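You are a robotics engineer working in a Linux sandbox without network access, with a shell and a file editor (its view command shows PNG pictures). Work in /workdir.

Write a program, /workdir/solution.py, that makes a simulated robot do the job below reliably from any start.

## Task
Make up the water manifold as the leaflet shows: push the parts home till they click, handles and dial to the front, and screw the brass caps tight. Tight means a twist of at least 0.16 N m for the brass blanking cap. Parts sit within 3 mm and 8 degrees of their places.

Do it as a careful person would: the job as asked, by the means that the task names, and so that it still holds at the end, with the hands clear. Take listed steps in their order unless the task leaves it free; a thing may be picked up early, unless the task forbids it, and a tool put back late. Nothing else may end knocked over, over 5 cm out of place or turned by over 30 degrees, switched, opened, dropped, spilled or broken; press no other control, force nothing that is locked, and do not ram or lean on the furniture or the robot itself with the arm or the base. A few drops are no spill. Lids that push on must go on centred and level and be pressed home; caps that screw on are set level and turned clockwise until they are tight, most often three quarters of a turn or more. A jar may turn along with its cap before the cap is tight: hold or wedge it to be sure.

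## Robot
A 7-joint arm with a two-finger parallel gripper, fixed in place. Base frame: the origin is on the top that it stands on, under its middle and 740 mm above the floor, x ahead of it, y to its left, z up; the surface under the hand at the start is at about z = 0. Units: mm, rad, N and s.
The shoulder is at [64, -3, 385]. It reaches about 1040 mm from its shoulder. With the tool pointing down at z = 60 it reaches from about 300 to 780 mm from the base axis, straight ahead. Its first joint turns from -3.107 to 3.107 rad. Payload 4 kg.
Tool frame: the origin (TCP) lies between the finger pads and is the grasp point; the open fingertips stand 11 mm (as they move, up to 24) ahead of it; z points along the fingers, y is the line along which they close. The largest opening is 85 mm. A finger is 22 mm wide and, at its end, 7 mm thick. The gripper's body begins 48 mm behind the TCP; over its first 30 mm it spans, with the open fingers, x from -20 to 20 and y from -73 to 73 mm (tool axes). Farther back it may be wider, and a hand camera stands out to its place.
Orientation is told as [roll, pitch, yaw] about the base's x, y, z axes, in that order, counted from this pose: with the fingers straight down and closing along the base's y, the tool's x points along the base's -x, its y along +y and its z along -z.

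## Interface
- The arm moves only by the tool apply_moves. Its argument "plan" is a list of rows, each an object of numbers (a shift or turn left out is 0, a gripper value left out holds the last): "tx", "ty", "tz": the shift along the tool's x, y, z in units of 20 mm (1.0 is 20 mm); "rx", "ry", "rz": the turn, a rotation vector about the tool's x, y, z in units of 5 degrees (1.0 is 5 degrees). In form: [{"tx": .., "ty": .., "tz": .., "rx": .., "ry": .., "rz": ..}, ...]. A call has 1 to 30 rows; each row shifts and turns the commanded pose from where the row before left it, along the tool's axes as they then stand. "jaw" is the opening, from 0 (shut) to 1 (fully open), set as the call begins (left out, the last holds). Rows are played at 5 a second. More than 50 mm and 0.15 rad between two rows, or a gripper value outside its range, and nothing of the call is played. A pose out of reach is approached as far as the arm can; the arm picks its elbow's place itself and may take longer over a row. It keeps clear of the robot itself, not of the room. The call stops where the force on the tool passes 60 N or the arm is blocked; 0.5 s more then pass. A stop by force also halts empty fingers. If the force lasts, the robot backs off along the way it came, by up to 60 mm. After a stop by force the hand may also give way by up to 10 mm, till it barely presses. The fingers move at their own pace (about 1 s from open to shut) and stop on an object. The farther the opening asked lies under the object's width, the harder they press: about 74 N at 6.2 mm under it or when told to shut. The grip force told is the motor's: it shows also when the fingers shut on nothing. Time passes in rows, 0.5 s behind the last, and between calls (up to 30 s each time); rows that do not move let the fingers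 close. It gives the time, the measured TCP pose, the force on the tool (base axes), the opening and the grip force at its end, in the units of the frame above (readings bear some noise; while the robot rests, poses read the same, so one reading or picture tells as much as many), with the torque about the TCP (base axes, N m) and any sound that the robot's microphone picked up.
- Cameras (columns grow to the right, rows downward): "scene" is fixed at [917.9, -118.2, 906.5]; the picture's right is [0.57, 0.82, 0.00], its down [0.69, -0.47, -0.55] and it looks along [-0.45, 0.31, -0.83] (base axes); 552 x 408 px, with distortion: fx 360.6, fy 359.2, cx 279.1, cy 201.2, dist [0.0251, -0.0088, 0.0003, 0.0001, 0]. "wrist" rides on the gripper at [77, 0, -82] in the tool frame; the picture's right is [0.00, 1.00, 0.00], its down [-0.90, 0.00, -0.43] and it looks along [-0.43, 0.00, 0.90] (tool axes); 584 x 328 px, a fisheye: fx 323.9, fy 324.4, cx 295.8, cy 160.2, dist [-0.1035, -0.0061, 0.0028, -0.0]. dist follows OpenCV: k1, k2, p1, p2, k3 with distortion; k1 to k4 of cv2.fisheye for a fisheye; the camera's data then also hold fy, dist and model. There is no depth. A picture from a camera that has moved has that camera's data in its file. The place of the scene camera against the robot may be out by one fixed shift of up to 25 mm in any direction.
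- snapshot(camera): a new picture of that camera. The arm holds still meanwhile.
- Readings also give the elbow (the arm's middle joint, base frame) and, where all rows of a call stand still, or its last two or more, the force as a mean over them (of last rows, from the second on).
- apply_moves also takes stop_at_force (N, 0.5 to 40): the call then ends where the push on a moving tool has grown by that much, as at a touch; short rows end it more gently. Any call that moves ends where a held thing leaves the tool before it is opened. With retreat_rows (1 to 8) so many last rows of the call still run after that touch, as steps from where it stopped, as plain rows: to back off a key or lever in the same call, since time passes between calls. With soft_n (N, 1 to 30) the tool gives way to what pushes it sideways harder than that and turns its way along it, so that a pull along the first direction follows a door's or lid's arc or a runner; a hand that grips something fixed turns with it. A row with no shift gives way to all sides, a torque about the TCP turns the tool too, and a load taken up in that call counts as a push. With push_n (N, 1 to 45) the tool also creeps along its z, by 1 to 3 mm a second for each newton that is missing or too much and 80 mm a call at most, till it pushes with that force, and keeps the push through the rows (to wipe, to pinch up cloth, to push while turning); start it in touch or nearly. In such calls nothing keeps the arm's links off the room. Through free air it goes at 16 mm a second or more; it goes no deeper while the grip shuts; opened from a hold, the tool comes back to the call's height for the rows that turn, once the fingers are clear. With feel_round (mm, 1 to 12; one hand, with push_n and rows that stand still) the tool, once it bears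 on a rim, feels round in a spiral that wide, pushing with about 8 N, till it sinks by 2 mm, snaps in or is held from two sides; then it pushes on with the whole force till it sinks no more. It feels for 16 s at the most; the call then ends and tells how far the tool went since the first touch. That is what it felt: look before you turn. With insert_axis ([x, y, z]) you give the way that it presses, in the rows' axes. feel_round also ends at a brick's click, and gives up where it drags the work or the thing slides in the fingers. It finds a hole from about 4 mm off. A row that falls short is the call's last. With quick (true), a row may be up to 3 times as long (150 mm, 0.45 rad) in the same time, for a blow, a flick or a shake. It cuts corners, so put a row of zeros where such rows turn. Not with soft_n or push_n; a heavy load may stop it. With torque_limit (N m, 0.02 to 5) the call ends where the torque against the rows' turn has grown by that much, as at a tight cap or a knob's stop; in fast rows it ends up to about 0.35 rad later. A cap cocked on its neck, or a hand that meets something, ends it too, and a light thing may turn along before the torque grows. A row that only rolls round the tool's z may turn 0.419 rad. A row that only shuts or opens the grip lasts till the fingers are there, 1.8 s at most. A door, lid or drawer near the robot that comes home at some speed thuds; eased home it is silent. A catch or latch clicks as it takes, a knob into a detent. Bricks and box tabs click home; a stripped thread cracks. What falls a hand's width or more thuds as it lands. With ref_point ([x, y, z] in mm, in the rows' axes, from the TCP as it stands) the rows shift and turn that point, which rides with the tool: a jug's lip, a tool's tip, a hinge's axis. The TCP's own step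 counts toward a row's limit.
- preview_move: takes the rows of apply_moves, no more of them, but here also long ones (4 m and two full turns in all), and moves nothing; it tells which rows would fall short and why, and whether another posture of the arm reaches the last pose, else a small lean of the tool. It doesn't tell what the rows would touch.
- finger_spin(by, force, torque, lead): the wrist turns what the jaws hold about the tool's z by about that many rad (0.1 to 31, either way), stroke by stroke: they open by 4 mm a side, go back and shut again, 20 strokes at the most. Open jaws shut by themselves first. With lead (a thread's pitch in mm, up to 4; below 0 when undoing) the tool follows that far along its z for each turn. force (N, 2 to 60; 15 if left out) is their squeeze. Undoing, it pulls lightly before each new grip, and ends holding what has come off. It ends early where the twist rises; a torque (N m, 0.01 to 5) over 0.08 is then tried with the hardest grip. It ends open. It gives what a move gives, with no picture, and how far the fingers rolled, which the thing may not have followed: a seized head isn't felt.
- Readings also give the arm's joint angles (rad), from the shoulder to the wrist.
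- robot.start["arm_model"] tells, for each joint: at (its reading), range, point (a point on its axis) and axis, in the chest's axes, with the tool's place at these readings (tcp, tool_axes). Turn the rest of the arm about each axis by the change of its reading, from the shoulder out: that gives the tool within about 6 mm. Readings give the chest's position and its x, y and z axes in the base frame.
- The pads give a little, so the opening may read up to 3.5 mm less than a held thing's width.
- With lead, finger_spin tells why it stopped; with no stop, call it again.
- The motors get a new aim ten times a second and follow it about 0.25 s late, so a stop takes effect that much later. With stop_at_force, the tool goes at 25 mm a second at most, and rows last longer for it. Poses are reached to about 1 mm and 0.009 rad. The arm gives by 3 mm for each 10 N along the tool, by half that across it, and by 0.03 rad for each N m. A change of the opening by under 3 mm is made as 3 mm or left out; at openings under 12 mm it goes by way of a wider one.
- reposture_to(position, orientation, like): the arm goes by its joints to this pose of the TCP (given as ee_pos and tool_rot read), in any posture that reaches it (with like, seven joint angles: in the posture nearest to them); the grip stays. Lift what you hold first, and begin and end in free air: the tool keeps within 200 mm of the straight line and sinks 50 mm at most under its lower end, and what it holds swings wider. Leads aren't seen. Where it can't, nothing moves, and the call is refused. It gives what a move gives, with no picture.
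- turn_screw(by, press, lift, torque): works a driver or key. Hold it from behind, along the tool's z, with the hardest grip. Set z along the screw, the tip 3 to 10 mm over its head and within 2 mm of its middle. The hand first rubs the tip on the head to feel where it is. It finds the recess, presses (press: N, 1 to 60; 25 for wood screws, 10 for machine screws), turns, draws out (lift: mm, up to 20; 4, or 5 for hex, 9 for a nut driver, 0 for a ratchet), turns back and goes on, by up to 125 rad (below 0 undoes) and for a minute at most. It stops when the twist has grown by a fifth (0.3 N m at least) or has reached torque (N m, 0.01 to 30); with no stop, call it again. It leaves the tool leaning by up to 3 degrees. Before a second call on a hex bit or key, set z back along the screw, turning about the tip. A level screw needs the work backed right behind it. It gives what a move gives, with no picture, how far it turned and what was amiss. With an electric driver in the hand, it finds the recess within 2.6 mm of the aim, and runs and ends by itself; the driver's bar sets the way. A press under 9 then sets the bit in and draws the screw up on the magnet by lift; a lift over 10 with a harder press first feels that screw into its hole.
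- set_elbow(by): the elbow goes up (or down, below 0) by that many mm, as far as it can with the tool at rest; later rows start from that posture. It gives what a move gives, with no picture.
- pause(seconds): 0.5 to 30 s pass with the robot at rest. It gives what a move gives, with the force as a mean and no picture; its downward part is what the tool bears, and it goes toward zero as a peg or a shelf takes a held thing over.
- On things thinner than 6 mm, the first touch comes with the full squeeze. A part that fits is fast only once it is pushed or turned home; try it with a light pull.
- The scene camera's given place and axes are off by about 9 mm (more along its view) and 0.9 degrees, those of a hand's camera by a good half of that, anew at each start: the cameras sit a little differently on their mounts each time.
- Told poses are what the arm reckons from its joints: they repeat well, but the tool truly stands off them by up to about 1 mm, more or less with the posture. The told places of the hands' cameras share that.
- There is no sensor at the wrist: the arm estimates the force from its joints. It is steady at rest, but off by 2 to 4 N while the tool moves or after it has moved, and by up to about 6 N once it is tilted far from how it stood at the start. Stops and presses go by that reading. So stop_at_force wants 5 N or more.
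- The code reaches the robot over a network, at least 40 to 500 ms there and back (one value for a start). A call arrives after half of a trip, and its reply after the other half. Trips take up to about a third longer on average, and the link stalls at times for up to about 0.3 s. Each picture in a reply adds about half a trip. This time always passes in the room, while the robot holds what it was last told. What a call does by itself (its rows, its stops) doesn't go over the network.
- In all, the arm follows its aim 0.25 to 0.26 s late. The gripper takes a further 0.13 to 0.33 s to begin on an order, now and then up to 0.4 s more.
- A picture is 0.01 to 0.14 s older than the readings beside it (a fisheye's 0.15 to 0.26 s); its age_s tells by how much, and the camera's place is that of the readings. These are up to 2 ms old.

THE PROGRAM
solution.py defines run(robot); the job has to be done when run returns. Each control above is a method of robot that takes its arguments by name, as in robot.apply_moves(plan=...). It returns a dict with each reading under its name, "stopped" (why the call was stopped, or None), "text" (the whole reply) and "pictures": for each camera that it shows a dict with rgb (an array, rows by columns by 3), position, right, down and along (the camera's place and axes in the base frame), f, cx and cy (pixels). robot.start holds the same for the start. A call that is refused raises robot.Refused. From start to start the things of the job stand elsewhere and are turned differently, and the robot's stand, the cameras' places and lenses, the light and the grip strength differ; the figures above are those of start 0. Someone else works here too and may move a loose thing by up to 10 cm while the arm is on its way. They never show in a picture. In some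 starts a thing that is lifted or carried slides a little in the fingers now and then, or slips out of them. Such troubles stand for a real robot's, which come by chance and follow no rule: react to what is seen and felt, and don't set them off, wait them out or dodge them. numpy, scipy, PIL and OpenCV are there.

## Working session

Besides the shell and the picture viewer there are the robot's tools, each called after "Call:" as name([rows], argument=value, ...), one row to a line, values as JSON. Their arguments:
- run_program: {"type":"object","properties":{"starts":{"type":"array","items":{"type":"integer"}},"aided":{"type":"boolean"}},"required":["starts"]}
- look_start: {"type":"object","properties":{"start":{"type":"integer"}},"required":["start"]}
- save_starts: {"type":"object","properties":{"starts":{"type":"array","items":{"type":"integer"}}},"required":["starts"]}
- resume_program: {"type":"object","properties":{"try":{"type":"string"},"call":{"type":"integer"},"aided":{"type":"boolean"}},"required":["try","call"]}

Start 0 reads:
t: 0.0
ee_pos: [274.1, 335.7, 318.0]
tool_rot: [0.0, 0.0, -0.002]
ft_force: [0.0, 0.0, 0.0]
torque: [0.0, 0.0, 0.0]
gripper_width: 85.1
grasp_force: 0.1
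joint angles: [0.922, 0.311, -0.101, 1.791, 0.035, 1.042, 2.105]
elbow: [142.0, 98.9, 786.1]
chest position: [-0.0, -0.0, 384.6]
chest axes: [[1.0, -0.0002, 0.0], [0.0002, 1.0, 0.0], [0.0, 0.0, 1.0]]
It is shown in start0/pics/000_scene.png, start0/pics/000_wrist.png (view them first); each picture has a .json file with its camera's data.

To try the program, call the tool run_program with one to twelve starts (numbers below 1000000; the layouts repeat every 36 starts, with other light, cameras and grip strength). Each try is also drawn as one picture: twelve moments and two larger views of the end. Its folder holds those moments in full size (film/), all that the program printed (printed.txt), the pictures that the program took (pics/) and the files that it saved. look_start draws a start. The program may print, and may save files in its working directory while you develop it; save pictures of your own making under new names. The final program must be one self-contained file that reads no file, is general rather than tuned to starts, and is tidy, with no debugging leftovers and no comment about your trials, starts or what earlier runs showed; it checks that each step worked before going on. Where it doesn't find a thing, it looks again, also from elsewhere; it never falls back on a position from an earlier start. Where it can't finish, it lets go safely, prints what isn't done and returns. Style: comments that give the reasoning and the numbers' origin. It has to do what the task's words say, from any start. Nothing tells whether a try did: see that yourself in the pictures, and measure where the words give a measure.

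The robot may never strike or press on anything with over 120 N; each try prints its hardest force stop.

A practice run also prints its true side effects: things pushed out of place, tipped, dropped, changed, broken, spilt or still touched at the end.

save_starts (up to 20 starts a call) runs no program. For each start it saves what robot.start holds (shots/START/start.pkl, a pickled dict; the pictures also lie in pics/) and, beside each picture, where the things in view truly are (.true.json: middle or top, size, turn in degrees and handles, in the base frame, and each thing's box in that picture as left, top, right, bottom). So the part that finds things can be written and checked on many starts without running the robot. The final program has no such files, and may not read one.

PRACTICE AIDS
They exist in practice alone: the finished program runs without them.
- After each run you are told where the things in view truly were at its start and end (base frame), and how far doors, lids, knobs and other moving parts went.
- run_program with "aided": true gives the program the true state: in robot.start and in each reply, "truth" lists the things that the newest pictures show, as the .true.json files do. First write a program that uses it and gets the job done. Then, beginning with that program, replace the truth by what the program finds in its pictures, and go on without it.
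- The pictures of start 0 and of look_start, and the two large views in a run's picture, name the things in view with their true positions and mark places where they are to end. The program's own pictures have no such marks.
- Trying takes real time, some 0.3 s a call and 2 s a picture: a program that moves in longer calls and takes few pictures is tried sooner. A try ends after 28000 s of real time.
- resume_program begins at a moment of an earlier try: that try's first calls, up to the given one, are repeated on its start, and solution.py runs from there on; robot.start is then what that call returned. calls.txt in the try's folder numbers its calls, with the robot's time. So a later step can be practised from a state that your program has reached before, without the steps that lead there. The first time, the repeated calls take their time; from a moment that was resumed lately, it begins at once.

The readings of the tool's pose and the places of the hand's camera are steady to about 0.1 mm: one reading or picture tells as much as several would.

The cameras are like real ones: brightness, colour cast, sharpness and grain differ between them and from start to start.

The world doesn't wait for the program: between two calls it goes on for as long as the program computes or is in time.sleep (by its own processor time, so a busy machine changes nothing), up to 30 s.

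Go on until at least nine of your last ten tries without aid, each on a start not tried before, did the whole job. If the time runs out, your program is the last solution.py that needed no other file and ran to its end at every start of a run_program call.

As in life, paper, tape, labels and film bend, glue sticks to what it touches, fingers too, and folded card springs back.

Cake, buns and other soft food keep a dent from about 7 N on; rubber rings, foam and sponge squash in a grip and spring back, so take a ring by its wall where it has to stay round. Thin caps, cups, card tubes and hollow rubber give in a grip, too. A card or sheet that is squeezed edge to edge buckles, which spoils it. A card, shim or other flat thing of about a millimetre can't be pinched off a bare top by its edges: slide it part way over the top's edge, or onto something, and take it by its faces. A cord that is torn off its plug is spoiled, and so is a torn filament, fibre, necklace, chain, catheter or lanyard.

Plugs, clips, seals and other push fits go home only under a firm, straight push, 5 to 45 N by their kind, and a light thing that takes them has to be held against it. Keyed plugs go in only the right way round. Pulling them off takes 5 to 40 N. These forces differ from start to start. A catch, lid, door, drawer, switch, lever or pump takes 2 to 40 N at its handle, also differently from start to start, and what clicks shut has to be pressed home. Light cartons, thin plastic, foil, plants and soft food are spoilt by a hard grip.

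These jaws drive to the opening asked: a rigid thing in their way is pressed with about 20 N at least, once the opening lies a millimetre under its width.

```bash
cd /workdir && ls -laR . | head -50 && cat start0/pics/*.json; nproc; free -g; python3 -c "import cv2, numpy, scipy; print(cv2.__version__, numpy.__version__, scipy.__version__)"; pip list 2>/dev/null
```

```text
.:
total 16
drwxr-xr-x  4 agent agent 4096 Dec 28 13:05 .
drwxr-xr-x 22 root  root  4096 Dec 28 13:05 ..
drwxr-xr-x  2 agent agent 4096 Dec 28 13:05 pics
drwxr-xr-x  3 agent agent 4096 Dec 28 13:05 start0

./pics:
total 8
drwxr-xr-x 2 agent agent 4096 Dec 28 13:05 .
drwxr-xr-x 4 agent agent 4096 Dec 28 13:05 ..

./start0:
total 12
drwxr-xr-x 3 agent agent 4096 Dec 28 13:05 .
drwxr-xr-x 4 agent agent 4096 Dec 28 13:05 ..
drwxr-xr-x 2 agent agent 4096 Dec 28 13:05 pics

./start0/pics:
total 700
drwxr-xr-x 2 agent agent   4096 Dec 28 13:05 .
drwxr-xr-x 3 agent agent   4096 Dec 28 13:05 ..
-rw-r--r-- 1 agent agent    273 Jan  1  1970 000_scene.json
-rw-r--r-- 1 agent agent 362967 Jan  1  1970 000_scene.png
-rw-r--r-- 1 agent agent    267 Jan  1  1970 000_wrist.json
-rw-r--r-- 1 agent agent 331841 Jan  1  1970 000_wrist.png
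{"position": [917.9, -118.2, 906.5], "right": [0.5686, 0.8226, 0.0], "down": [0.6854, -0.4738, -0.5529], "along": [-0.4548, 0.3144, -0.8333], "f": 360.6, "cx": 279.1, "cy": 201.2, "fy": 359.2, "dist": [0.0251, -0.0088, 0.0003, 0.0001, 0], "model": "radial", "age_s": 0.081}{"position": [196.7, 336.2, 398.8], "right": [-0.0005, 1.0, 0.0004], "down": [0.9025, 0.0002, 0.4307], "along": [0.4307, 0.0006, -0.9025], "f": 323.9, "cx": 295.8, "cy": 160.2, "fy": 324.4, "dist": [-0.1035, -0.0061, 0.0028, -0.0], "model": "fisheye", "age_s": 0.216}2
               total        used        free      shared  buff/cache   available
Mem:               3           0           3           0           0           3
Swap:              0           0           0
4.12.0 2.3.5 1.16.1
```

View /workdir/start0/pics/000_scene.png

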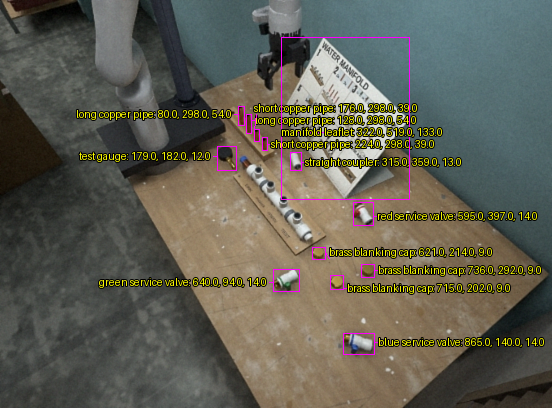

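View /workdir/start0/pics/000_wrist.png

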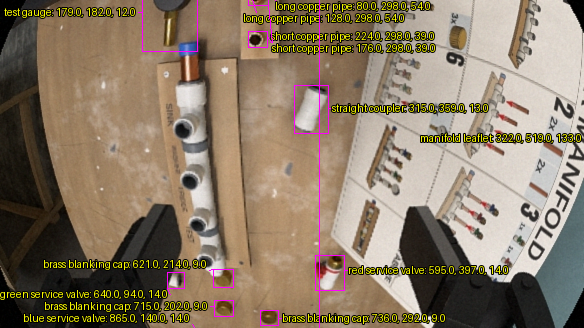

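Call:
save_starts(starts=[0,1,2,3,4,5,6,7,8,9,10,11,12,13,14,15,16,17,18,19])

```text
shots/0: start.pkl, pics/000_scene.true.json, pics/000_wrist.true.json
shots/1: start.pkl, pics/000_scene.true.json, pics/000_wrist.true.json
shots/2: start.pkl, pics/000_scene.true.json, pics/000_wrist.true.json
shots/3: start.pkl, pics/000_scene.true.json, pics/000_wrist.true.json
shots/4: start.pkl, pics/000_scene.true.json, pics/000_wrist.true.json
shots/5: start.pkl, pics/000_scene.true.json, pics/000_wrist.true.json
shots/6: start.pkl, pics/000_scene.true.json, pics/000_wrist.true.json
shots/7: start.pkl, pics/000_scene.true.json, pics/000_wrist.true.json
shots/8: start.pkl, pics/000_scene.true.json, pics/000_wrist.true.json
shots/9: start.pkl, pics/000_scene.true.json, pics/000_wrist.true.json
shots/10: start.pkl, pics/000_scene.true.json, pics/000_wrist.true.json
shots/11: start.pkl, pics/000_scene.true.json, pics/000_wrist.true.json
shots/12: start.pkl, pics/000_scene.true.json, pics/000_wrist.true.json
shots/13: start.pkl, pics/000_scene.true.json, pics/000_wrist.true.json
shots/14: start.pkl, pics/000_scene.true.json, pics/000_wrist.true.json
shots/15: start.pkl, pics/000_scene.true.json, pics/000_wrist.true.json
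shots/16: start.pkl, pics/000_scene.true.json, pics/000_wrist.true.json
shots/17: start.pkl, pics/000_scene.true.json, pics/000_wrist.true.json
shots/18: start.pkl, pics/000_scene.true.json, pics/000_wrist.true.json
shots/19: start.pkl, pics/000_scene.true.json, pics/000_wrist.true.json
```

Call:
look_start(start=1)

```text
t: 0.0
ee_pos: [541.1, 48.6, 339.4]
tool_rot: [0.002, 0.0, -0.002]
ft_force: [0.0, 0.0, 0.0]
torque: [0.0, 0.0, 0.0]
gripper_width: 85.2
grasp_force: 0.0
joint angles: [-0.442, 0.648, -0.948, 1.443, 0.529, 1.319, 2.601]
elbow: [282.1, -114.0, 724.1]
chest position: [0.1, 0.0, 384.7]
chest axes: [[1.0, 0.0, 0.0], [0.0, 1.0, 0.0], [0.0, 0.0, 1.0]]
pictures: runs/002_start1/pics/000_scene.png, runs/002_start1/pics/000_wrist.png
```

```bash
cd /workdir && ls -R shots/0 runs; cat shots/0/pics/000_scene.true.json; echo; cat shots/0/pics/000_wrist.true.json; python3 -c "
import pickle
d=pickle.load(open('shots/0/start.pkl','rb'))
for k,v in d.items():
    if k=='pictures':
        for c,p in v.items():
            print(c,{a:(b if a!='rgb' else b.shape) for a,b in p.items()})
    else: print(k,repr(v))
"
```

```text
runs:
002_start1

runs/002_start1:
pics

runs/002_start1/pics:
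000_scene.json
000_scene.png
000_wrist.json
000_wrist.png

shots/0:
pics
start.pkl

shots/0/pics:
000_scene.json
000_scene.png
000_scene.true.json
000_wrist.json
000_wrist.png
000_wrist.true.json
{"time_s": 0.0, "things": [{"name": "long copper pipe", "centre": [80.0, 298.0, 54.0], "size": [15.0, 15.0, 96.0], "yaw": 0.0, "tilt": 0, "foot_top_z": [6.0, 102.0], "box": [238, 106, 244, 125]}, {"name": "short copper pipe", "centre": [224.0, 298.0, 39.0], "size": [15.0, 15.0, 66.0], "yaw": 0.0, "tilt": 0, "foot_top_z": [6.0, 72.0], "box": [262, 137, 267, 150]}, {"name": "long copper pipe", "centre": [128.0, 298.0, 54.0], "size": [15.0, 15.0, 96.0], "yaw": 0.0, "tilt": 0, "foot_top_z": [6.0, 102.0], "box": [246, 114, 251, 133]}, {"name": "short copper pipe", "centre": [176.0, 298.0, 39.0], "size": [15.0, 15.0, 66.0], "yaw": 0.0, "tilt": 0, "foot_top_z": [6.0, 72.0], "box": [254, 129, 259, 141]}, {"name": "blue service valve", "centre": [865.0, 140.0, 14.0], "size": [32.0, 40.0, 68.0], "yaw": 128.0, "tilt": 90, "foot_top_z": [-4.0, 33.0], "box": [343, 333, 374, 354]}, {"name": "red service valve", "centre": [595.0, 397.0, 14.0], "size": [32.0, 40.0, 68.0], "yaw": 78.0, "tilt": 90, "foot_top_z": [-4.0, 33.0], "box": [353, 202, 373, 225]}, {"name": "green service valve", "centre": [640.0, 94.0, 14.0], "size": [32.0, 40.0, 68.0], "yaw": 176.0, "tilt": 90, "foot_top_z": [-4.0, 33.0], "box": [273, 269, 299, 291]}, {"name": "brass blanking cap", "centre": [621.0, 214.0, 9.0], "size": [32.0, 32.0, 18.0], "yaw": 72.0, "tilt": 0, "foot_top_z": [0.0, 18.0], "box": [312, 247, 325, 259]}, {"name": "brass blanking cap", "centre": [715.0, 202.0, 9.0], "size": [32.0, 32.0, 18.0], "yaw": -107.0, "tilt": 0, "foot_top_z": [0.0, 18.0], "box": [330, 275, 343, 289]}, {"name": "brass blanking cap", "centre":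 [736.0, 292.0, 9.0], "size": [32.0, 32.0, 18.0], "yaw": -119.0, "tilt": 0, "foot_top_z": [0.0, 18.0], "box": [361, 264, 374, 277]}, {"name": "straight coupler", "centre": [315.0, 359.0, 13.0], "size": [27.0, 27.0, 56.0], "yaw": 130.0, "tilt": 90, "foot_top_z": [0.0, 27.0], "box": [290, 152, 301, 170]}, {"name": "test gauge", "centre": [179.0, 182.0, 12.0], "size": [50.0, 24.0, 96.0], "yaw": -95.0, "tilt": 90, "foot_top_z": [0.0, 24.0], "box": [217, 146, 236, 170]}, {"name": "manifold leaflet", "centre": [322.0, 519.0, 133.0], "size": [420.0, 193.0, 265.0], "yaw": -7.0, "tilt": 0, "foot_top_z": [0.0, 265.0], "box": [281, 37, 409, 199]}]}
{"time_s": 0.0, "things": [{"name": "long copper pipe", "centre": [80.0, 298.0, 54.0], "size": [15.0, 15.0, 96.0], "yaw": 0.0, "tilt": 0, "foot_top_z": [6.0, 102.0], "box": [243, -95, 271, -64]}, {"name": "short copper pipe", "centre": [224.0, 298.0, 39.0], "size": [15.0, 15.0, 66.0], "yaw": 0.0, "tilt": 0, "foot_top_z": [6.0, 72.0], "box": [248, 31, 267, 47]}, {"name": "long copper pipe", "centre": [128.0, 298.0, 54.0], "size": [15.0, 15.0, 96.0], "yaw": 0.0, "tilt": 0, "foot_top_z": [6.0, 102.0], "box": [243, -58, 269, -31]}, {"name": "short copper pipe", "centre": [176.0, 298.0, 39.0], "size": [15.0, 15.0, 66.0], "yaw": 0.0, "tilt": 0, "foot_top_z": [6.0, 72.0], "box": [248, -12, 268, 5]}, {"name": "blue service valve", "centre": [865.0, 140.0, 14.0], "size": [32.0, 40.0, 68.0], "yaw": 128.0, "tilt": 90, "foot_top_z": [-4.0, 33.0], "box": [196, 330, 225, 352]}, {"name": "red service valve", "centre": [595.0, 397.0, 14.0], "size": [32.0, 40.0, 68.0], "yaw": 78.0, "tilt": 90, "foot_top_z": [-4.0, 33.0], "box": [315, 255, 344, 290]}, {"name": "green service valve", "centre": [640.0, 94.0, 14.0], "size": [32.0, 40.0, 68.0], "yaw": 176.0,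 "tilt": 90, "foot_top_z": [-4.0, 33.0], "box": [167, 272, 184, 288]}, {"name": "brass blanking cap", "centre": [621.0, 214.0, 9.0], "size": [32.0, 32.0, 18.0], "yaw": 72.0, "tilt": 0, "foot_top_z": [0.0, 18.0], "box": [213, 269, 233, 287]}, {"name": "brass blanking cap", "centre": [715.0, 202.0, 9.0], "size": [32.0, 32.0, 18.0], "yaw": -107.0, "tilt": 0, "foot_top_z": [0.0, 18.0], "box": [214, 300, 233, 316]}, {"name": "brass blanking cap", "centre": [736.0, 292.0, 9.0], "size": [32.0, 32.0, 18.0], "yaw": -119.0, "tilt": 0, "foot_top_z": [0.0, 18.0], "box": [260, 310, 278, 325]}, {"name": "straight coupler", "centre": [315.0, 359.0, 13.0], "size": [27.0, 27.0, 56.0], "yaw": 130.0, "tilt": 90, "foot_top_z": [0.0, 27.0], "box": [294, 85, 328, 133]}, {"name": "test gauge", "centre": [179.0, 182.0, 12.0], "size": [50.0, 24.0, 96.0], "yaw": -95.0, "tilt": 90, "foot_top_z": [0.0, 24.0], "box": [142, -29, 197, 51]}, {"name": "manifold leaflet", "centre": [322.0, 519.0, 133.0], "size": [420.0, 193.0, 265.0], "yaw": -7.0, "tilt": 0, "foot_top_z": [0.0, 265.0], "box": [319, -107, 594, 380]}]}stopped None
text 't: 0.0\nee_pos: [274.1, 335.7, 318.0]\ntool_rot: [0.0, 0.0, -0.002]\nft_force: [0.0, 0.0, 0.0]\ntorque: [0.0, 0.0, 0.0]\ngripper_width: 85.1\ngrasp_force: 0.1\njoint angles: [0.922, 0.311, -0.101, 1.791, 0.035, 1.042, 2.105]\nelbow: [142.0, 98.9, 786.1]\nchest position: [-0.0, -0.0, 384.6]\nchest axes: [[1.0, -0.0002, 0.0], [0.0002, 1.0, 0.0], [0.0, 0.0, 1.0]]'
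t 0.0
ee_pos [274.1, 335.7, 318.0]
tool_rot [0.0, 0.0, -0.002]
ft_force [0.0, 0.0, 0.0]
torque [0.0, 0.0, 0.0]
gripper_width 85.1
grasp_force 0.1
joint angles [0.922, 0.311, -0.101, 1.791, 0.035, 1.042, 2.105]
elbow [142.0, 98.9, 786.1]
chest position [-0.0, -0.0, 384.6]
chest axes [[1.0, -0.0002, 0.0], [0.0002, 1.0, 0.0], [0.0, 0.0, 1.0]]
scene {'position': array([ 917.9, -118.2,  906.5]), 'right': array([0.5686, 0.8226, 0.    ]), 'down': array([ 0.6854, -0.4738, -0.5529]), 'along': array([-0.4548,  0.3144, -0.8333]), 'f': 360.6, 'cx': 279.1, 'cy': 201.2, 'fy': 359.2, 'dist': array([ 0.0251, -0.0088,  0.0003,  0.0001,  0.    ]), 'model': 'radial', 'age_s': 0.081, 'rgb': (408, 552, 3)}
wrist {'position': array([196.7, 336.2, 398.8]), 'right': array([-5.e-04,  1.e+00,  4.e-04]), 'down': array([9.025e-01, 2.000e-04, 4.307e-01]), 'along': array([ 4.307e-01,  6.000e-04, -9.025e-01]), 'f': 323.9, 'cx': 295.8, 'cy': 160.2, 'fy': 324.4, 'dist': array([-0.1035, -0.0061,  0.0028, -0.    ]), 'model': 'fisheye', 'age_s': 0.216, 'rgb': (328, 584, 3)}
arm_model {'at': [0.92188, 0.31032, -0.10158, 1.79106, 0.03543, 1.04214, 2.10434], 'range': [[-3.05433, 3.05433], [-2.19911, 2.19911], [-3.05433, 3.05433], [0.03491, 2.53073], [-3.05433, 3.05433], [-2.04204, 2.04204], [-3.05433, 3.05433]], 'point': [[60.0, 0.0, -128.3], [64.3, -3.2, 0.0], [108.2, 44.1, 200.4], [141.6, 98.6, 400.9], [227.8, 256.9, 295.9], [274.2, 335.7, 242.5], [274.0, 335.8, 75.1]], 'axis': [[0.0, 0.0, 1.0], [-0.7968, 0.6043, 0.0], [-0.1845, -0.2433, -0.9522], [-0.851, 0.5243, 0.0309], [-0.4396, -0.7432, 0.5045], [-0.8606, 0.5092, 0.0003], [0.0003, -0.0001, 1.0]], 'slides': [False, False, False, False, False, False, False], 'tcp': [273.9, 335.8, -67.0], 'tool_axes': [[-1.0, 0.0008, 0.0003], [0.0008, 1.0, 0.0001], [-0.0003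, 0.0001, -1.0]]}
```

View /workdir/runs/002_start1/pics/000_scene.png

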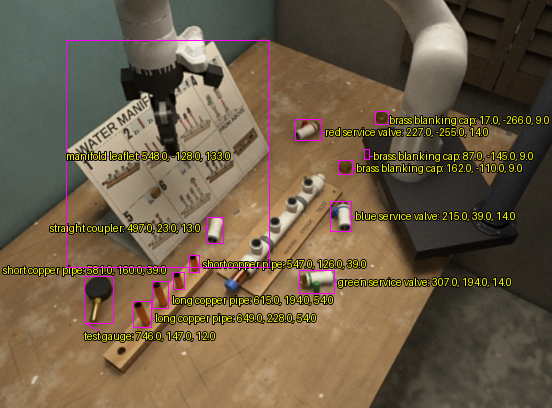

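View /workdir/runs/002_start1/pics/000_wrist.png

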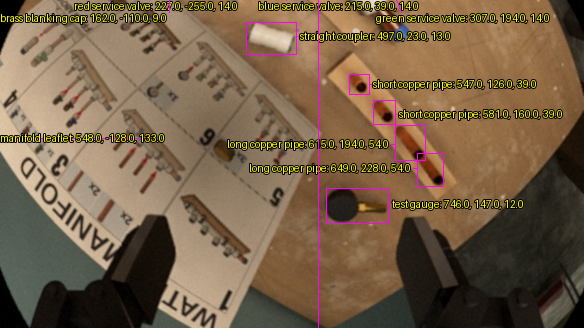

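Call:
save_starts(starts=[20,21,22,23,24,25,26,27,28,29,30,31,32,33,34,35])

```text
shots/20: start.pkl, pics/000_scene.true.json, pics/000_wrist.true.json
shots/21: start.pkl, pics/000_scene.true.json, pics/000_wrist.true.json
shots/22: start.pkl, pics/000_scene.true.json, pics/000_wrist.true.json
shots/23: start.pkl, pics/000_scene.true.json, pics/000_wrist.true.json
shots/24: start.pkl, pics/000_scene.true.json, pics/000_wrist.true.json
shots/25: start.pkl, pics/000_scene.true.json, pics/000_wrist.true.json
shots/26: start.pkl, pics/000_scene.true.json, pics/000_wrist.true.json
shots/27: start.pkl, pics/000_scene.true.json, pics/000_wrist.true.json
shots/28: start.pkl, pics/000_scene.true.json, pics/000_wrist.true.json
shots/29: start.pkl, pics/000_scene.true.json, pics/000_wrist.true.json
shots/30: start.pkl, pics/000_scene.true.json, pics/000_wrist.true.json
shots/31: start.pkl, pics/000_scene.true.json, pics/000_wrist.true.json
shots/32: start.pkl, pics/000_scene.true.json, pics/000_wrist.true.json
shots/33: start.pkl, pics/000_scene.true.json, pics/000_wrist.true.json
shots/34: start.pkl, pics/000_scene.true.json, pics/000_wrist.true.json
shots/35: start.pkl, pics/000_scene.true.json, pics/000_wrist.true.json
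```

```bash
cd /workdir && mkdir -p v && cat > sheet.py <<'E'
import pickle,numpy as np,cv2,sys
def load(s): return pickle.load(open(f'shots/{s}/start.pkl','rb'))
for k in range(0,18,9):
    ims=[]
    for s in range(k,k+9):
        im=load(s)['pictures']['scene']['rgb'][:,:,::-1].copy()
        im=cv2.resize(im,(552,408))
        cv2.putText(im,str(s),(5,25),0,0.9,(0,255,255),2)
        ims.append(im)
    cv2.imwrite(f'v/sheet{k}.png',np.vstack([np.hstack(ims[i*3:i*3+3]) for i in range(3)]))
E
python3 sheet.py
```

```text
(no output)
```

View /workdir/v/sheet0.png

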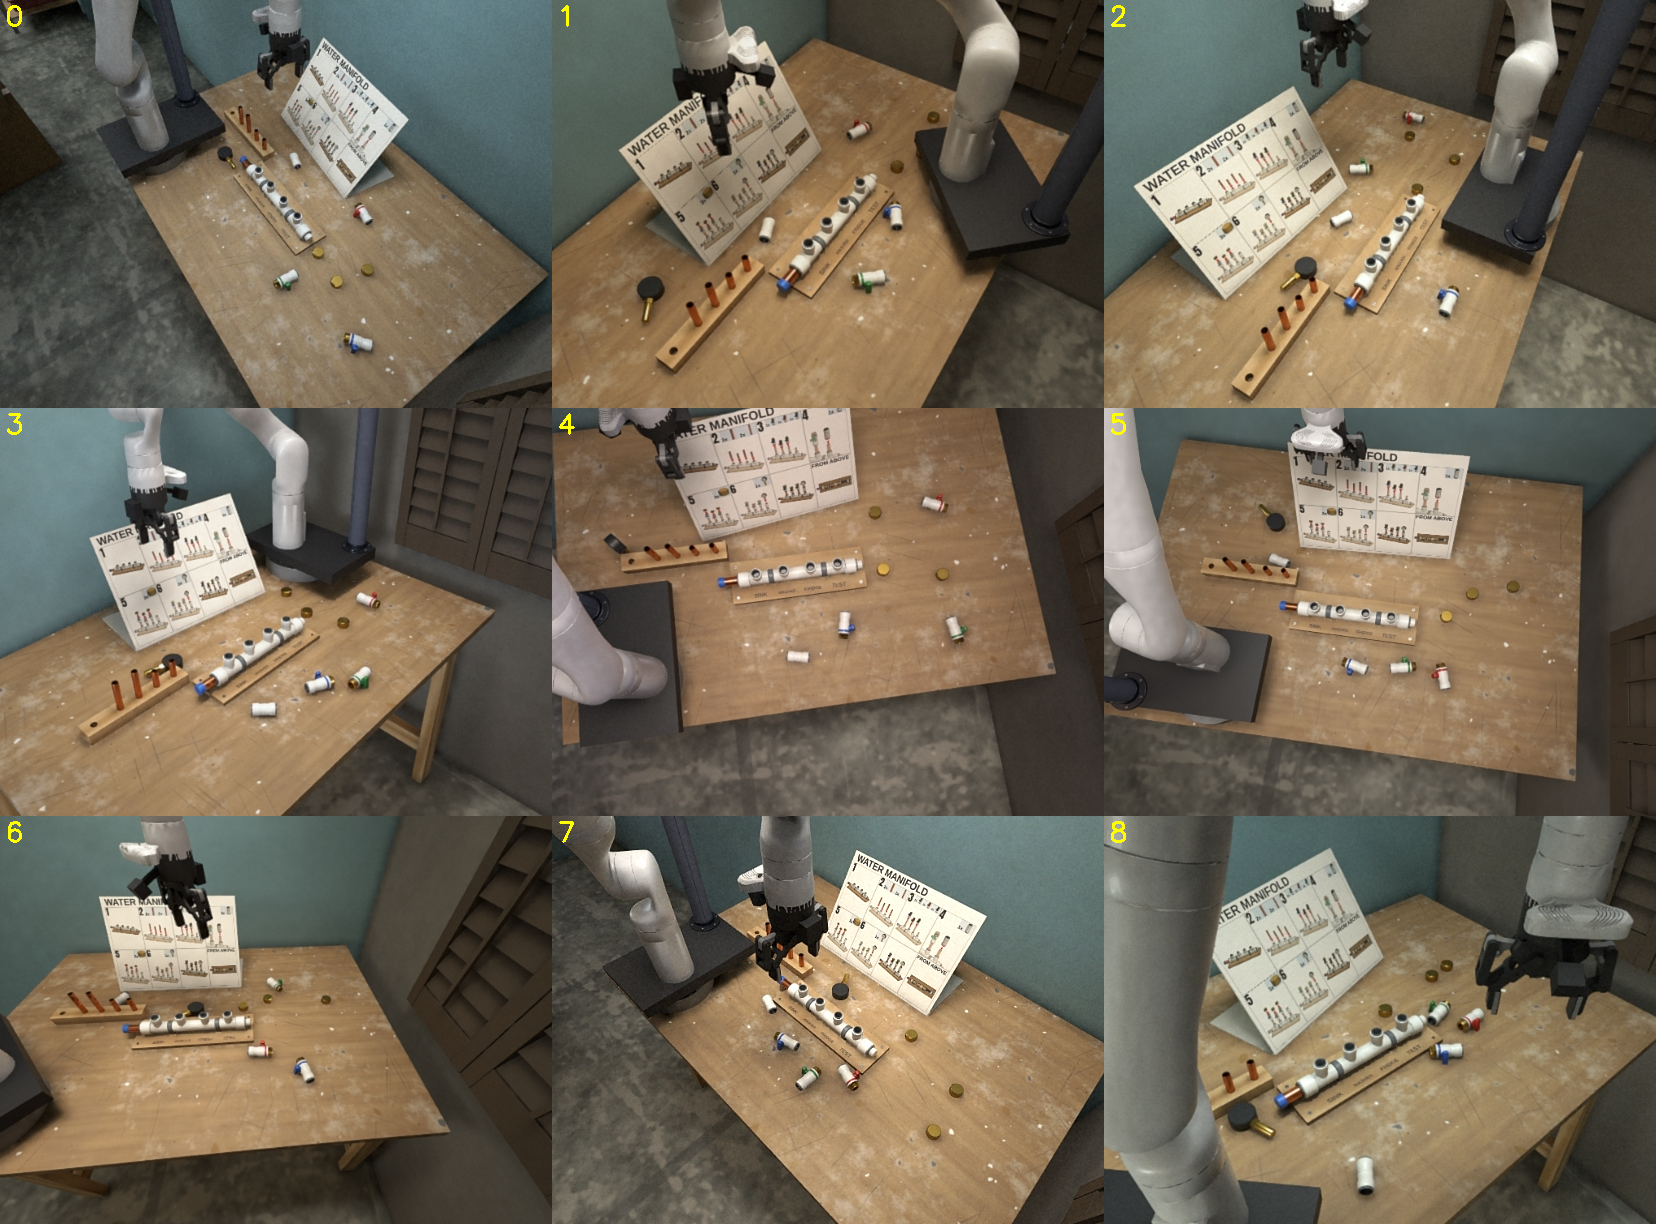

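View /workdir/v/sheet9.png

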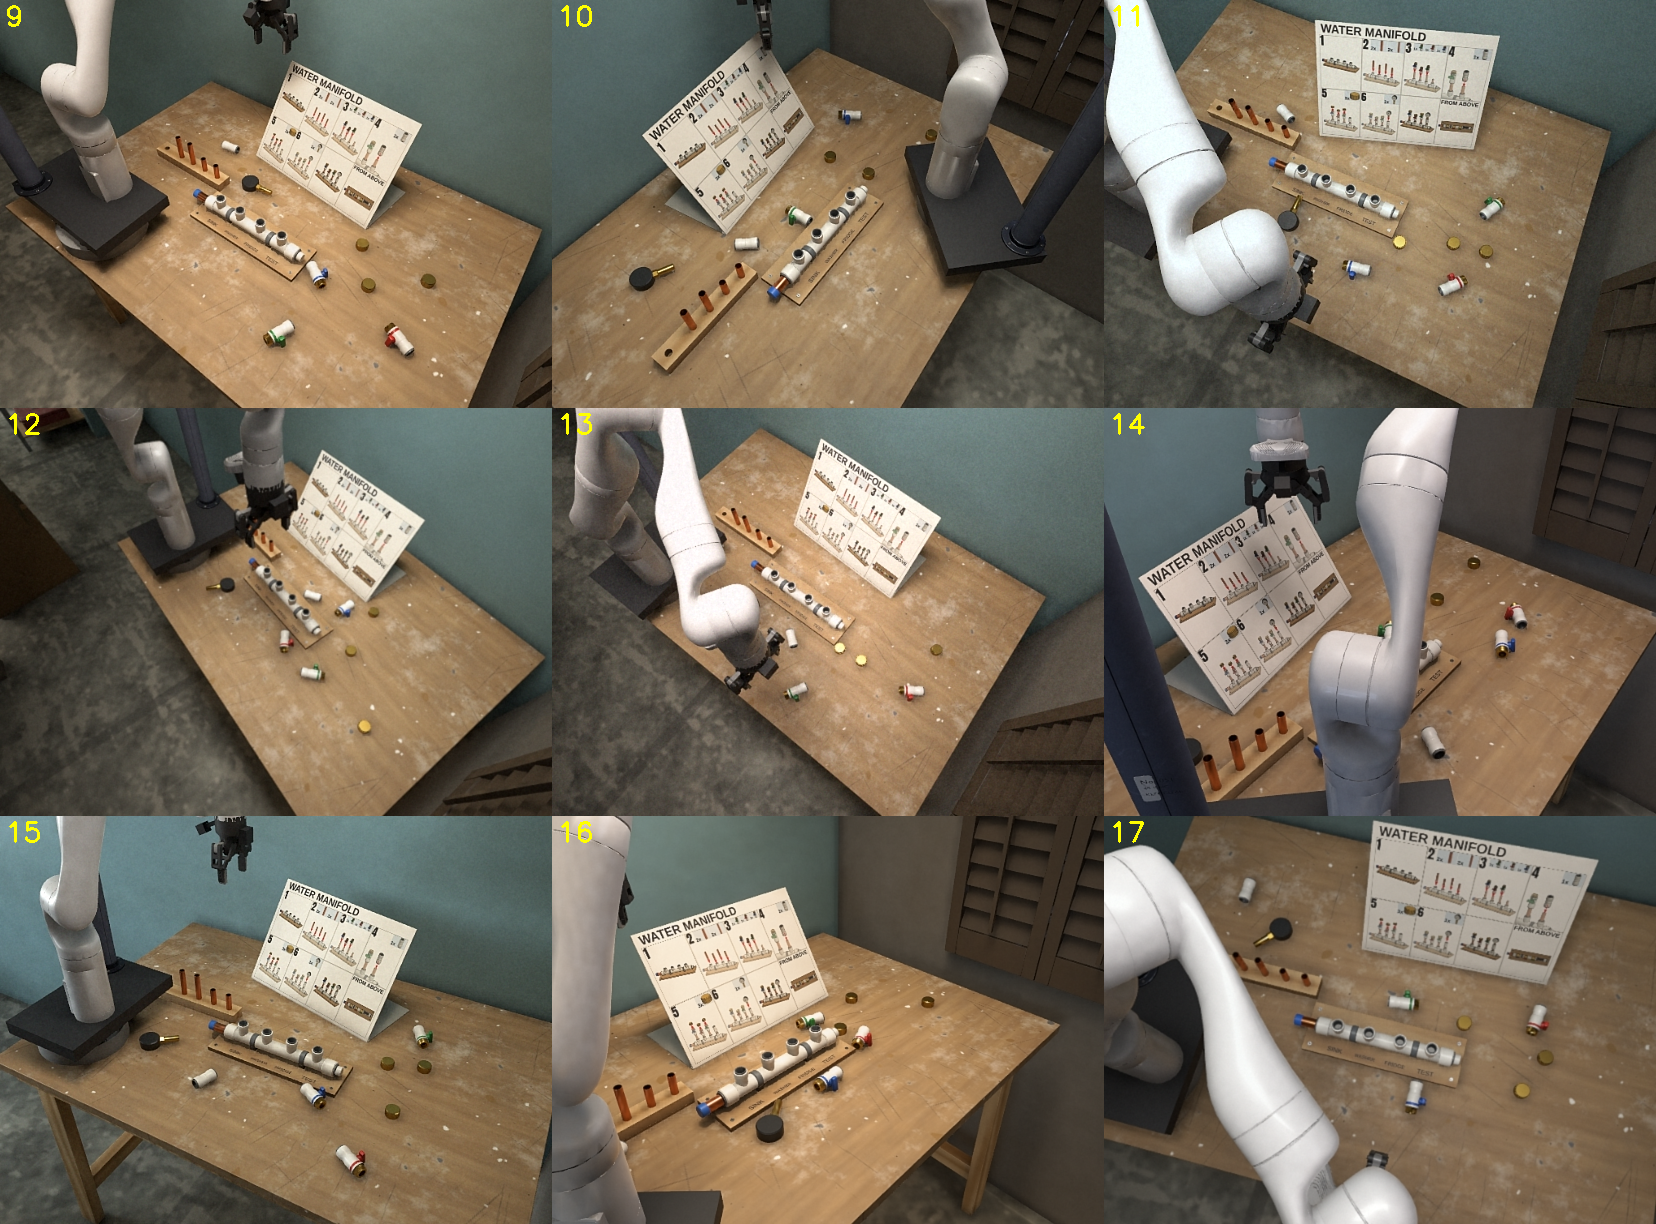

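```bash
cd /workdir && cat > tab.py <<'E'
import pickle,numpy as np,json
for s in range(36):
    d=pickle.load(open(f'shots/{s}/start.pkl','rb'))
    T={}
    for c in ('scene','wrist'):
        for t in json.load(open(f'shots/{s}/pics/000_{c}.true.json'))['things']:
            T[(t['name'],tuple(t['centre']))]=t
    ab={'long copper pipe':'L','short copper pipe':'S','blue service valve':'B','red service valve':'R','green service valve':'G','brass blanking cap':'c','straight coupler':'K','test gauge':'T','manifold leaflet':'LF'}
    o=[]
    for (n,c),t in sorted(T.items()):
        a=ab.get(n,n)
        o.append(f"{a}({c[0]:.0f},{c[1]:.0f}"+(f",{t['yaw']:.0f}" if a in('LF',) else '')+(f",t{t['tilt']}" if t['tilt'] not in (0,90) or (a in 'BRGKT' and t['tilt']!=90) else '')+")")
    print(s,'ee',np.round(d['ee_pos']).astype(int).tolist(),' '.join(o), 'cam',np.round(d['pictures']['scene']['position']).astype(int).tolist(), round(d['pictures']['scene']['f']))
E
python3 tab.py
```

```text
0 ee [274, 336, 318] B(865,140) c(621,214) c(715,202) c(736,292) G(640,94) L(80,298) L(128,298) LF(322,519,-7) R(595,397) S(176,298) S(224,298) K(315,359) T(179,182) cam [918, -118, 906] 361
1 ee [541, 49, 339] B(215,39) c(17,-266) c(87,-145) c(162,-110) G(307,194) L(615,194) L(649,228) LF(548,-128,-135) R(227,-255) S(547,126) S(581,160) K(497,23) T(746,147) cam [485, 708, 914] 507
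2 ee [422, 182, 365] B(42,351) c(200,-87) c(242,75) c(361,-120) G(417,80) L(298,572) L(298,620) LF(533,357,-97) R(390,-199) S(298,476) S(298,524) K(362,267) T(360,453) cam [-35, 824, 813] 425
3 ee [543, 33, 292] B(407,406) c(163,86) c(174,302) c(203,198) G(329,473) L(722,152) L(770,152) LF(396,-83,173) R(40,293) S(626,152) S(674,152) K(554,372) T(612,94) cam [1180, 994, 863] 549
4 ee [226, 400, 323] B(524,67) c(637,198) c(641,353) c(785,165) G(795,20) L(80,298) L(128,298) LF(382,463,9) R(801,359) S(176,298) S(224,298) K(394,6) T(-3,332,t0) cam [437, -98, 1123] 459
5 ee [480, -255, 317] B(76,-340) c(247,-565) c(320,-628) c(355,-736) G(102,-464) L(298,-28) L(298,20) LF(501,-344,-87) R(84,-565) S(298,-124) S(298,-76) K(342,-91) T(471,-41) cam [-52, -443, 1110] 430
6 ee [527, -132, 297] B(539,-472) c(610,-177) c(693,-213) c(819,-367) G(769,-185) L(267,154) L(301,120) LF(603,125,-46) R(517,-342) S(335,86) S(369,52) K(365,151) T(477,-72,t96) cam [240, -633, 551] 235
7 ee [452, 84, 353] B(389,84) c(607,338) c(782,285) c(802,161) G(499,55) L(80,298) L(128,298) R(575,131) S(176,298) S(224,298) K(260,140) T(357,337) cam [849, -245, 849] 383
8 ee [250, -386, 342] B(485,-312) c(611,-174) c(755,-276) c(803,-313) G(614,-289) L(267,154) L(301,120) R(590,-370) S(335,86) S(369,52) K(196,-181) T(280,32) cam [-213, -243, 703] 476
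9 ee [546, -134, 332] B(211,-531) c(257,-640) c(352,-571) c(354,-746) G(34,-552) L(298,-28) L(298,20) LF(528,-355,-97) R(173,-753) S(298,-124) S(298,-76) K(432,-53) T(349,-229) cam [-270, -796, 850] 410
10 ee [428, -335, 314] B(219,-350) c(6,-245) c(209,-133) c(299,-208) G(410,-20) L(615,194) L(649,228) LF(529,-227,-128) S(547,126) S(581,160) K(534,36) T(745,84) cam [417, 612, 907] 456
11 ee [520, -99, 338] B(544,47) c(611,156) c(734,208) c(814,222) G(785,337) L(80,298) L(128,298) R(763,113) S(176,298) S(224,298) K(180,364) T(336,114,t95) cam [670, -124, 993] 424
12 ee [450, 94, 378] B(562,294) c(619,358) c(675,209) c(854,88) G(660,78) L(80,248) L(128,248) R(538,77) S(176,248) S(224,248) K(456,245) T(239,26) cam [916, -200, 897] 338
13 ee [542, -44, 271] B(444,18) c(610,161) c(681,169) c(838,330) G(593,-18) L(80,298) L(128,298) R(848,178) S(176,298) S(224,298) K(477,97) T(326,95) cam [769, -90, 1032] 368
14 ee [560, 89, 306] B(496,-337) c(608,-140) c(673,-224) c(817,-348) G(553,-90) L(197,225) L(230,191) LF(593,176,-35) R(587,-387) S(264,157) S(298,123) K(256,-137) T(275,310) cam [-340, 14, 768] 549
15 ee [205, 398, 334] B(603,86) c(706,268) c(768,126) c(786,299) G(752,404) L(130,248) L(178,248) LF(456,473,-16) R(745,-37) S(226,248) S(274,248) K(361,9) T(184,70) cam [933, -714, 876] 549
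16 ee [526, 137, 329] B(454,-283) c(646,-307) c(766,-537) c(790,-341) G(670,-239) L(303,119) L(337,85) LF(723,-67,-44) R(601,-360) S(371,51) S(404,17) K(259,81) T(346,-175) cam [-291, -272, 639] 489
17 ee [524, -144, 339] B(565,68) c(626,252) c(773,138) c(809,220) G(487,269) L(130,248) L(178,248) R(781,295) S(226,248) S(274,248) K(68,440) T(159,347) cam [531, -96, 1093] 530
18 ee [249, 348, 358] B(520,-15) c(630,200) c(751,206) c(836,183) G(581,323) L(80,298) L(128,298) LF(440,521,4) R(640,121) S(176,298) S(224,298) K(271,356) T(226,74) cam [485, -104, 1029] 449
19 ee [511, 185, 337] B(535,-441) c(552,-134) c(628,-287) c(721,-250) G(371,39) L(197,225) L(230,191) LF(613,42,-36) R(653,-410) S(264,157) S(298,123) K(213,275) T(375,226) cam [230, -478, 709] 280
20 ee [491, -233, 323] B(218,-259) c(37,-292) c(39,-173) c(182,-164) G(323,7) L(672,-198) L(720,-198) LF(498,-380,173) R(167,-68) S(576,-198) S(624,-198) K(501,135) T(602,-147) cam [1416, 463, 1368] 549
21 ee [281, -365, 362] B(-65,-176) c(121,-158) c(145,-440) c(275,-157) G(109,-254) L(615,194) L(649,228) LF(535,-184,-125) R(157,125) S(547,126) S(581,160) K(320,292) T(705,60) cam [174, 584, 882] 441
22 ee [523, -143, 353] B(340,-617) c(157,-541) c(191,-610) c(218,-705) G(6,-723) L(298,-28) L(298,20) LF(537,-343,-88) R(129,-385) S(298,-124) S(298,-76) K(351,175) T(469,-45) cam [-966, 970, 773] 549
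23 ee [459, -254, 292] B(606,-494) c(611,-110) c(670,-440) c(677,-344) G(524,-44) L(267,154) L(301,120) LF(722,14,-38) R(664,-608) S(335,86) S(369,52) K(398,-277) T(334,213) cam [362, -663, 1392] 517
24 ee [309, 341, 366] B(782,4) c(605,309) c(702,266) c(886,267) G(575,123) L(80,298) L(128,298) LF(463,483,-3) R(780,177) S(176,298) S(224,298) K(216,92) T(67,423) cam [318, -63, 1132] 485
25 ee [420, -243, 318] B(200,-72,t89) c(36,-306) c(129,-213) c(289,-220) G(372,-77) L(615,194) L(649,228) LF(516,-232,-130) R(146,-321) S(547,126) S(581,160) K(570,291) T(640,78) cam [381, 694, 753] 459
26 ee [61, -456, 290] B(342,-460) c(207,-543) c(249,-623) c(251,-766) G(185,-670) L(298,-28) L(298,20) R(95,-699) S(298,-124) S(298,-76) K(332,-273) T(355,-102) cam [-439, 1030, 662] 549
27 ee [523, 156, 326] B(141,-179) c(235,-276) c(251,-166) c(276,-33) G(344,-81) L(298,472) L(298,520) LF(540,172,-96) R(300,164) S(298,376) S(298,424) K(435,440) T(238,368,t0) cam [52, 880, 618] 472
28 ee [174, -426, 307] B(870,-269) c(568,-383) c(650,-208) c(771,-507) G(490,-531) L(267,154) L(301,120) R(727,-265) S(335,86) S(369,52) K(442,237) T(386,120) cam [162, -350, 1142] 433
29 ee [467, 184, 276] B(305,186) c(222,-95) c(234,-306) c(238,-173) G(364,-73) L(686,264) L(720,298) LF(620,-126,-131) R(241,95) S(618,197) S(652,231) K(615,123) T(761,188) cam [248, 1352, 1259] 549
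30 ee [484, 52, 337] B(471,-419) c(557,-367) c(634,-118) c(754,-302) G(449,20) L(197,225) L(231,191) LF(569,197,-38) R(644,-445) S(264,157) S(298,123) K(373,92) T(225,-34,t96) cam [-410, -37, 1089] 549
31 ee [294, 354, 376] B(265,98) c(169,-332) c(211,-160) c(422,-9) G(341,160) L(686,264) L(720,298) R(117,-163) S(618,197) S(652,231) K(549,113) T(647,140) cam [618, 812, 673] 502
32 ee [384, -262, 314] B(198,-547) c(155,-702) c(292,-640) c(300,-531) G(63,-636) L(298,-28) L(298,20) LF(492,-382,-98) R(60,-464) S(298,-124) S(298,-76) K(314,-301) T(425,-38) cam [-265, -724, 920] 403
33 ee [55, -494, 269] B(170,-818) c(232,-737) c(287,-549) c(353,-627) G(463,-592) L(298,-28) L(298,20) R(92,-529) S(298,-124) S(298,-76) K(368,51) T(381,154) cam [-463, 1254, 499] 549
34 ee [210, -409, 359] B(342,-617) c(134,-590) c(210,-563) c(384,-731) G(89,-661) L(298,-28) L(298,20) LF(513,-288,-95) R(434,-647) S(298,-124) S(298,-76) K(87,-356) T(429,28) cam [-278, -745, 954] 417
35 ee [520, 67, 270] B(409,-55) c(198,-299) c(320,-102) c(338,-234) G(521,88) L(686,264) L(720,298) LF(654,-79,-128) R(156,-67) S(618,197) S(652,231) K(320,187) T(671,180) cam [507, 1085, 882] 549
```

```bash
cd /workdir && cat > lib0.py <<'E'
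import numpy as np, cv2, pickle
from scipy.spatial.transform import Rotation as Rot
R0=np.diag([-1.,1.,-1.])
def rpy2R(r): return Rot.from_euler('xyz',r).as_matrix()@R0
def R2rpy(R): return Rot.from_matrix(R@R0).as_euler('xyz')
def unit(v): v=np.asarray(v,float); return v/np.linalg.norm(v)
CAM_P=np.array([77.,0,-82]); CAM_R=np.array([[0,1,0],[-0.9025,0,-0.4307],[-0.4307,0,0.9025]]).T
class Arm:
    def __init__(s,robot):
        s.r=robot; s.last=robot.start; s.p,s.R=s.meas()
    def meas(s): return np.array(s.last['ee_pos'],float),rpy2R(s.last['tool_rot'])
    def rows(s,p,R,step=45,ang=0.14):
        p0,Ra=s.meas()
        rv=Rot.from_matrix(Ra.T@R).as_rotvec()
        n=int(max(1,np.ceil(np.linalg.norm(p-p0)/step),np.ceil(np.linalg.norm(rv)/ang)))
        out=[]
        for i in range(n):
            Ri=Ra@Rot.from_rotvec(rv*i/n).as_matrix()
            t=Ri.T@(p-p0)/n/20; r=np.degrees(rv/n)/5
            out.append(dict(tx=t[0],ty=t[1],tz=t[2],rx=r[0],ry=r[1],rz=r[2]))
        return [{k:float(v) for k,v in o.items()} for o in out]
    def move(s,p,R,step=45,**kw):
        rows=s.rows(np.array(p,float),R,step)
        for i in range(0,len(rows),30):
            s.last=s.r.apply_moves(plan=rows[i:i+30],**kw)
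            if s.last['stopped']: print('STOP',s.last['stopped']); break
        return s.last
    def repo(s,p,R,**kw):
        s.last=s.r.reposture_to(position=[float(x) for x in p],orientation=[float(x) for x in R2rpy(R)],**kw); return s.last
    def look(s,eye,target,down):
        z=unit(np.array(target,float)-eye); y=unit(np.array(down,float)-z*np.dot(down,z)); x=np.cross(y,z)
        R=np.c_[x,y,z]@CAM_R.T
        return np.array(eye,float)-R@CAM_P,R
E
cat lib0.py > solution.py; cat >> solution.py <<'E'
def run(robot):
    a=Arm(robot)
    print([m for m in dir(robot) if not m.startswith('_')])
    print(robot.start.keys())
    c=np.array([322,519,133.]); yaw=np.radians(-7)
    ex=np.array([np.cos(yaw),np.sin(yaw),0]); ey=np.array([-np.sin(yaw),np.cos(yaw),0]); ez=np.array([0,0,1.])
    up=unit(ey*130+ez*265); n=np.cross(ex,up)
    c=c-ey*20
    r=a.move([274,280,380],rpy2R([0,0,0]))
    print(r.keys()); print(r['text']); print(r['pictures'].keys())
    a.move([300,250,380],rpy2R([0,0,np.pi/2-0.1]))
    for d,u,v in [(330,0,0),(200,-105,60),(200,0,60),(200,105,60),(200,105,-40),(200,0,-40),(200,-105,-40)]:
        t=c+ex*u+up*v
        p,R=a.look(t+n*d,t,up)
        print(p,R2rpy(R))
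        r=a.move(p,R); print(r['text'])
        r=robot.snapshot(camera='wrist'); print(r.keys())
E
```

```text
(no output)
```

Call:
run_program(starts=[0], aided=true)

```text
start 0: the program ran to its end; ended at 20 s after 16 calls; force stops 0; side effects: none; picture: runs/004_start0/film.png
truly, at the start (base frame, mm): long copper pipe middle [80.0, 298.0, 54.0], turned 0.0 degrees; short copper pipe middle [224.0, 298.0, 39.0], turned 0.0 degrees; long copper pipe middle [128.0, 298.0, 54.0], turned 0.0 degrees; short copper pipe middle [176.0, 298.0, 39.0], turned 0.0 degrees; blue service valve middle [865.0, 140.0, 14.0], turned 128.0 degrees; red service valve middle [595.0, 397.0, 14.0], turned 78.0 degrees; green service valve middle [640.0, 94.0, 14.0], turned 176.0 degrees; brass blanking cap middle [621.0, 214.0, 9.0], turned 72.0 degrees; brass blanking cap middle [715.0, 202.0, 9.0], turned -107.0 degrees; brass blanking cap middle [736.0, 292.0, 9.0], turned -119.0 degrees; straight coupler middle [315.0, 359.0, 13.0], turned 130.0 degrees; test gauge middle [179.0, 182.0, 12.0], turned -95.0 degrees; manifold leaflet middle [322.0, 519.0, 133.0], turned -7.0 degrees
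truly, at the end (base frame, mm): short copper pipe middle [224.0, 298.0, 39.0], turned 0.0 degrees; short copper pipe middle [176.0, 298.0, 39.0], turned 0.0 degrees; blue service valve middle [865.0, 140.0, 14.0], turned 128.0 degrees; red service valve middle [595.0, 397.0, 14.0], turned 78.0 degrees; green service valve middle [640.0, 94.0, 14.0], turned 176.0 degrees; brass blanking cap middle [621.0, 214.0, 9.0], turned 72.0 degrees; brass blanking cap middle [715.0, 202.0, 9.0], turned -107.0 degrees; brass blanking cap middle [736.0, 292.0, 9.0], turned -119.0 degrees; straight coupler middle [315.0, 359.0, 13.0], turned 130.0 degrees; test gauge middle [179.0, 182.0, 12.0], turned -95.0 degrees; manifold leaflet middle [322.0, 519.0, 133.0], turned -7.0 degrees
, 598.1]
joints allow a turn about the tool's z of: [5.411, -0.698]
chest position: [-0.0, -0.0, 384.6]
chest axes: [[1.0, 0.0, 0.0], [0.0, 1.0, 0.0], [0.0, 0.0, 1.0]]
dict_keys(['stopped', 'text', 'taken', 'truth', 'pictures'])
[418.67781238 444.79914588 258.43454411] [-2.22044605e-16 -6.69458155e-01  1.44862328e+00]
t: 13.7
ee_pos: [419.4, 444.3, 258.3]
tool_rot: [0.007, -0.667, 1.45]
ft_force: [-0.5, -0.7, 1.2]
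torque: [0.0, 0.06, -0.08]
gripper_width: 85.1
grasp_force: 0.0
joint angles: [-0.11, 1.173, -1.487, 1.862, 1.426, 0.744, 2.78]
elbow: [442.0, -53.0, 554.2]
joints allow a turn about the tool's z of: [6.283, -0.175]
chest position: [-0.0, -0.0, 384.6]
chest axes: [[1.0, 0.0, 0.0], [0.0, 1.0, 0.0], [0.0, 0.0, 1.0]]
dict_keys(['stopped', 'text', 'taken', 'truth', 'pictures'])
[413.3103819  401.08493262 168.65560309] [ 2.22044605e-16 -6.69458155e-01  1.44862328e+00]
t: 16.1
ee_pos: [414.0, 402.0, 168.9]
tool_rot: [0.002, -0.666, 1.445]
ft_force: [0.0, 1.5, 2.7]
torque: [-0.39, 0.12, 0.12]
gripper_width: 85.1
grasp_force: 0.1
joint angles: [-0.175, 1.283, -1.328, 2.018, 1.758, 0.623, 2.585]
elbow: [453.9, -79.9, 510.0]
joints allow a turn about the tool's z of: [5.934, -1.92]
chest position: [-0.0, -0.0, 384.6]
chest axes: [[1.0, 0.0, 0.0], [0.0, 1.0, 0.0], [0.0, 0.0, 1.0]]
dict_keys(['stopped', 'text', 'taken', 'truth', 'pictures'])
[309.09303598 413.88121368 168.65560309] [ 2.22044605e-16 -6.69458155e-01  1.44862328e+00]
t: 17.8
ee_pos: [308.8, 413.9, 168.2]
tool_rot: [-0.003, -0.675, 1.445]
ft_force: [-1.3, 2.1, 2.1]
torque: [-0.39, -0.08, -0.09]
gripper_width: 85.1
grasp_force: 0.0
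joint angles: [-0.023, 1.321, -1.395, 2.271, 2.103, 0.859, 2.061]
elbow: [466.1, -20.2, 495.1]
joints allow a turn about the tool's z of: [5.76, -2.094]
chest position: [-0.0, -0.0, 384.6]
chest axes: [[1.0, 0.0, 0.0], [0.0, 1.0, 0.0], [0.0, 0.0, 1.0]]
dict_keys(['stopped', 'text', 'taken', 'truth', 'pictures'])
[204.87569006 426.67749474 168.65560309] [ 3.33066907e-16 -6.69458155e-01  1.44862328e+00]
t: 19.5
ee_pos: [205.1, 426.4, 169.1]
tool_rot: [-0.004, -0.67, 1.452]
ft_force: [-0.7, 2.5, 2.6]
torque: [-0.41, 0.17, 0.1]
gripper_width: 85.1
grasp_force: 0.1
joint angles: [0.278, 1.342, -1.438, 2.429, 2.211, 1.164, 1.672]
elbow: [455.9, 102.0, 486.1]
joints allow a turn about the tool's z of: [5.236, -2.443]
chest position: [-0.0, -0.0, 384.6]
chest axes: [[1.0, 0.0, 0.0], [0.0, 1.0, 0.0], [0.0, 0.0, 1.0]]
dict_keys(['stopped', 'text', 'taken', 'truth', 'pictures'])
```

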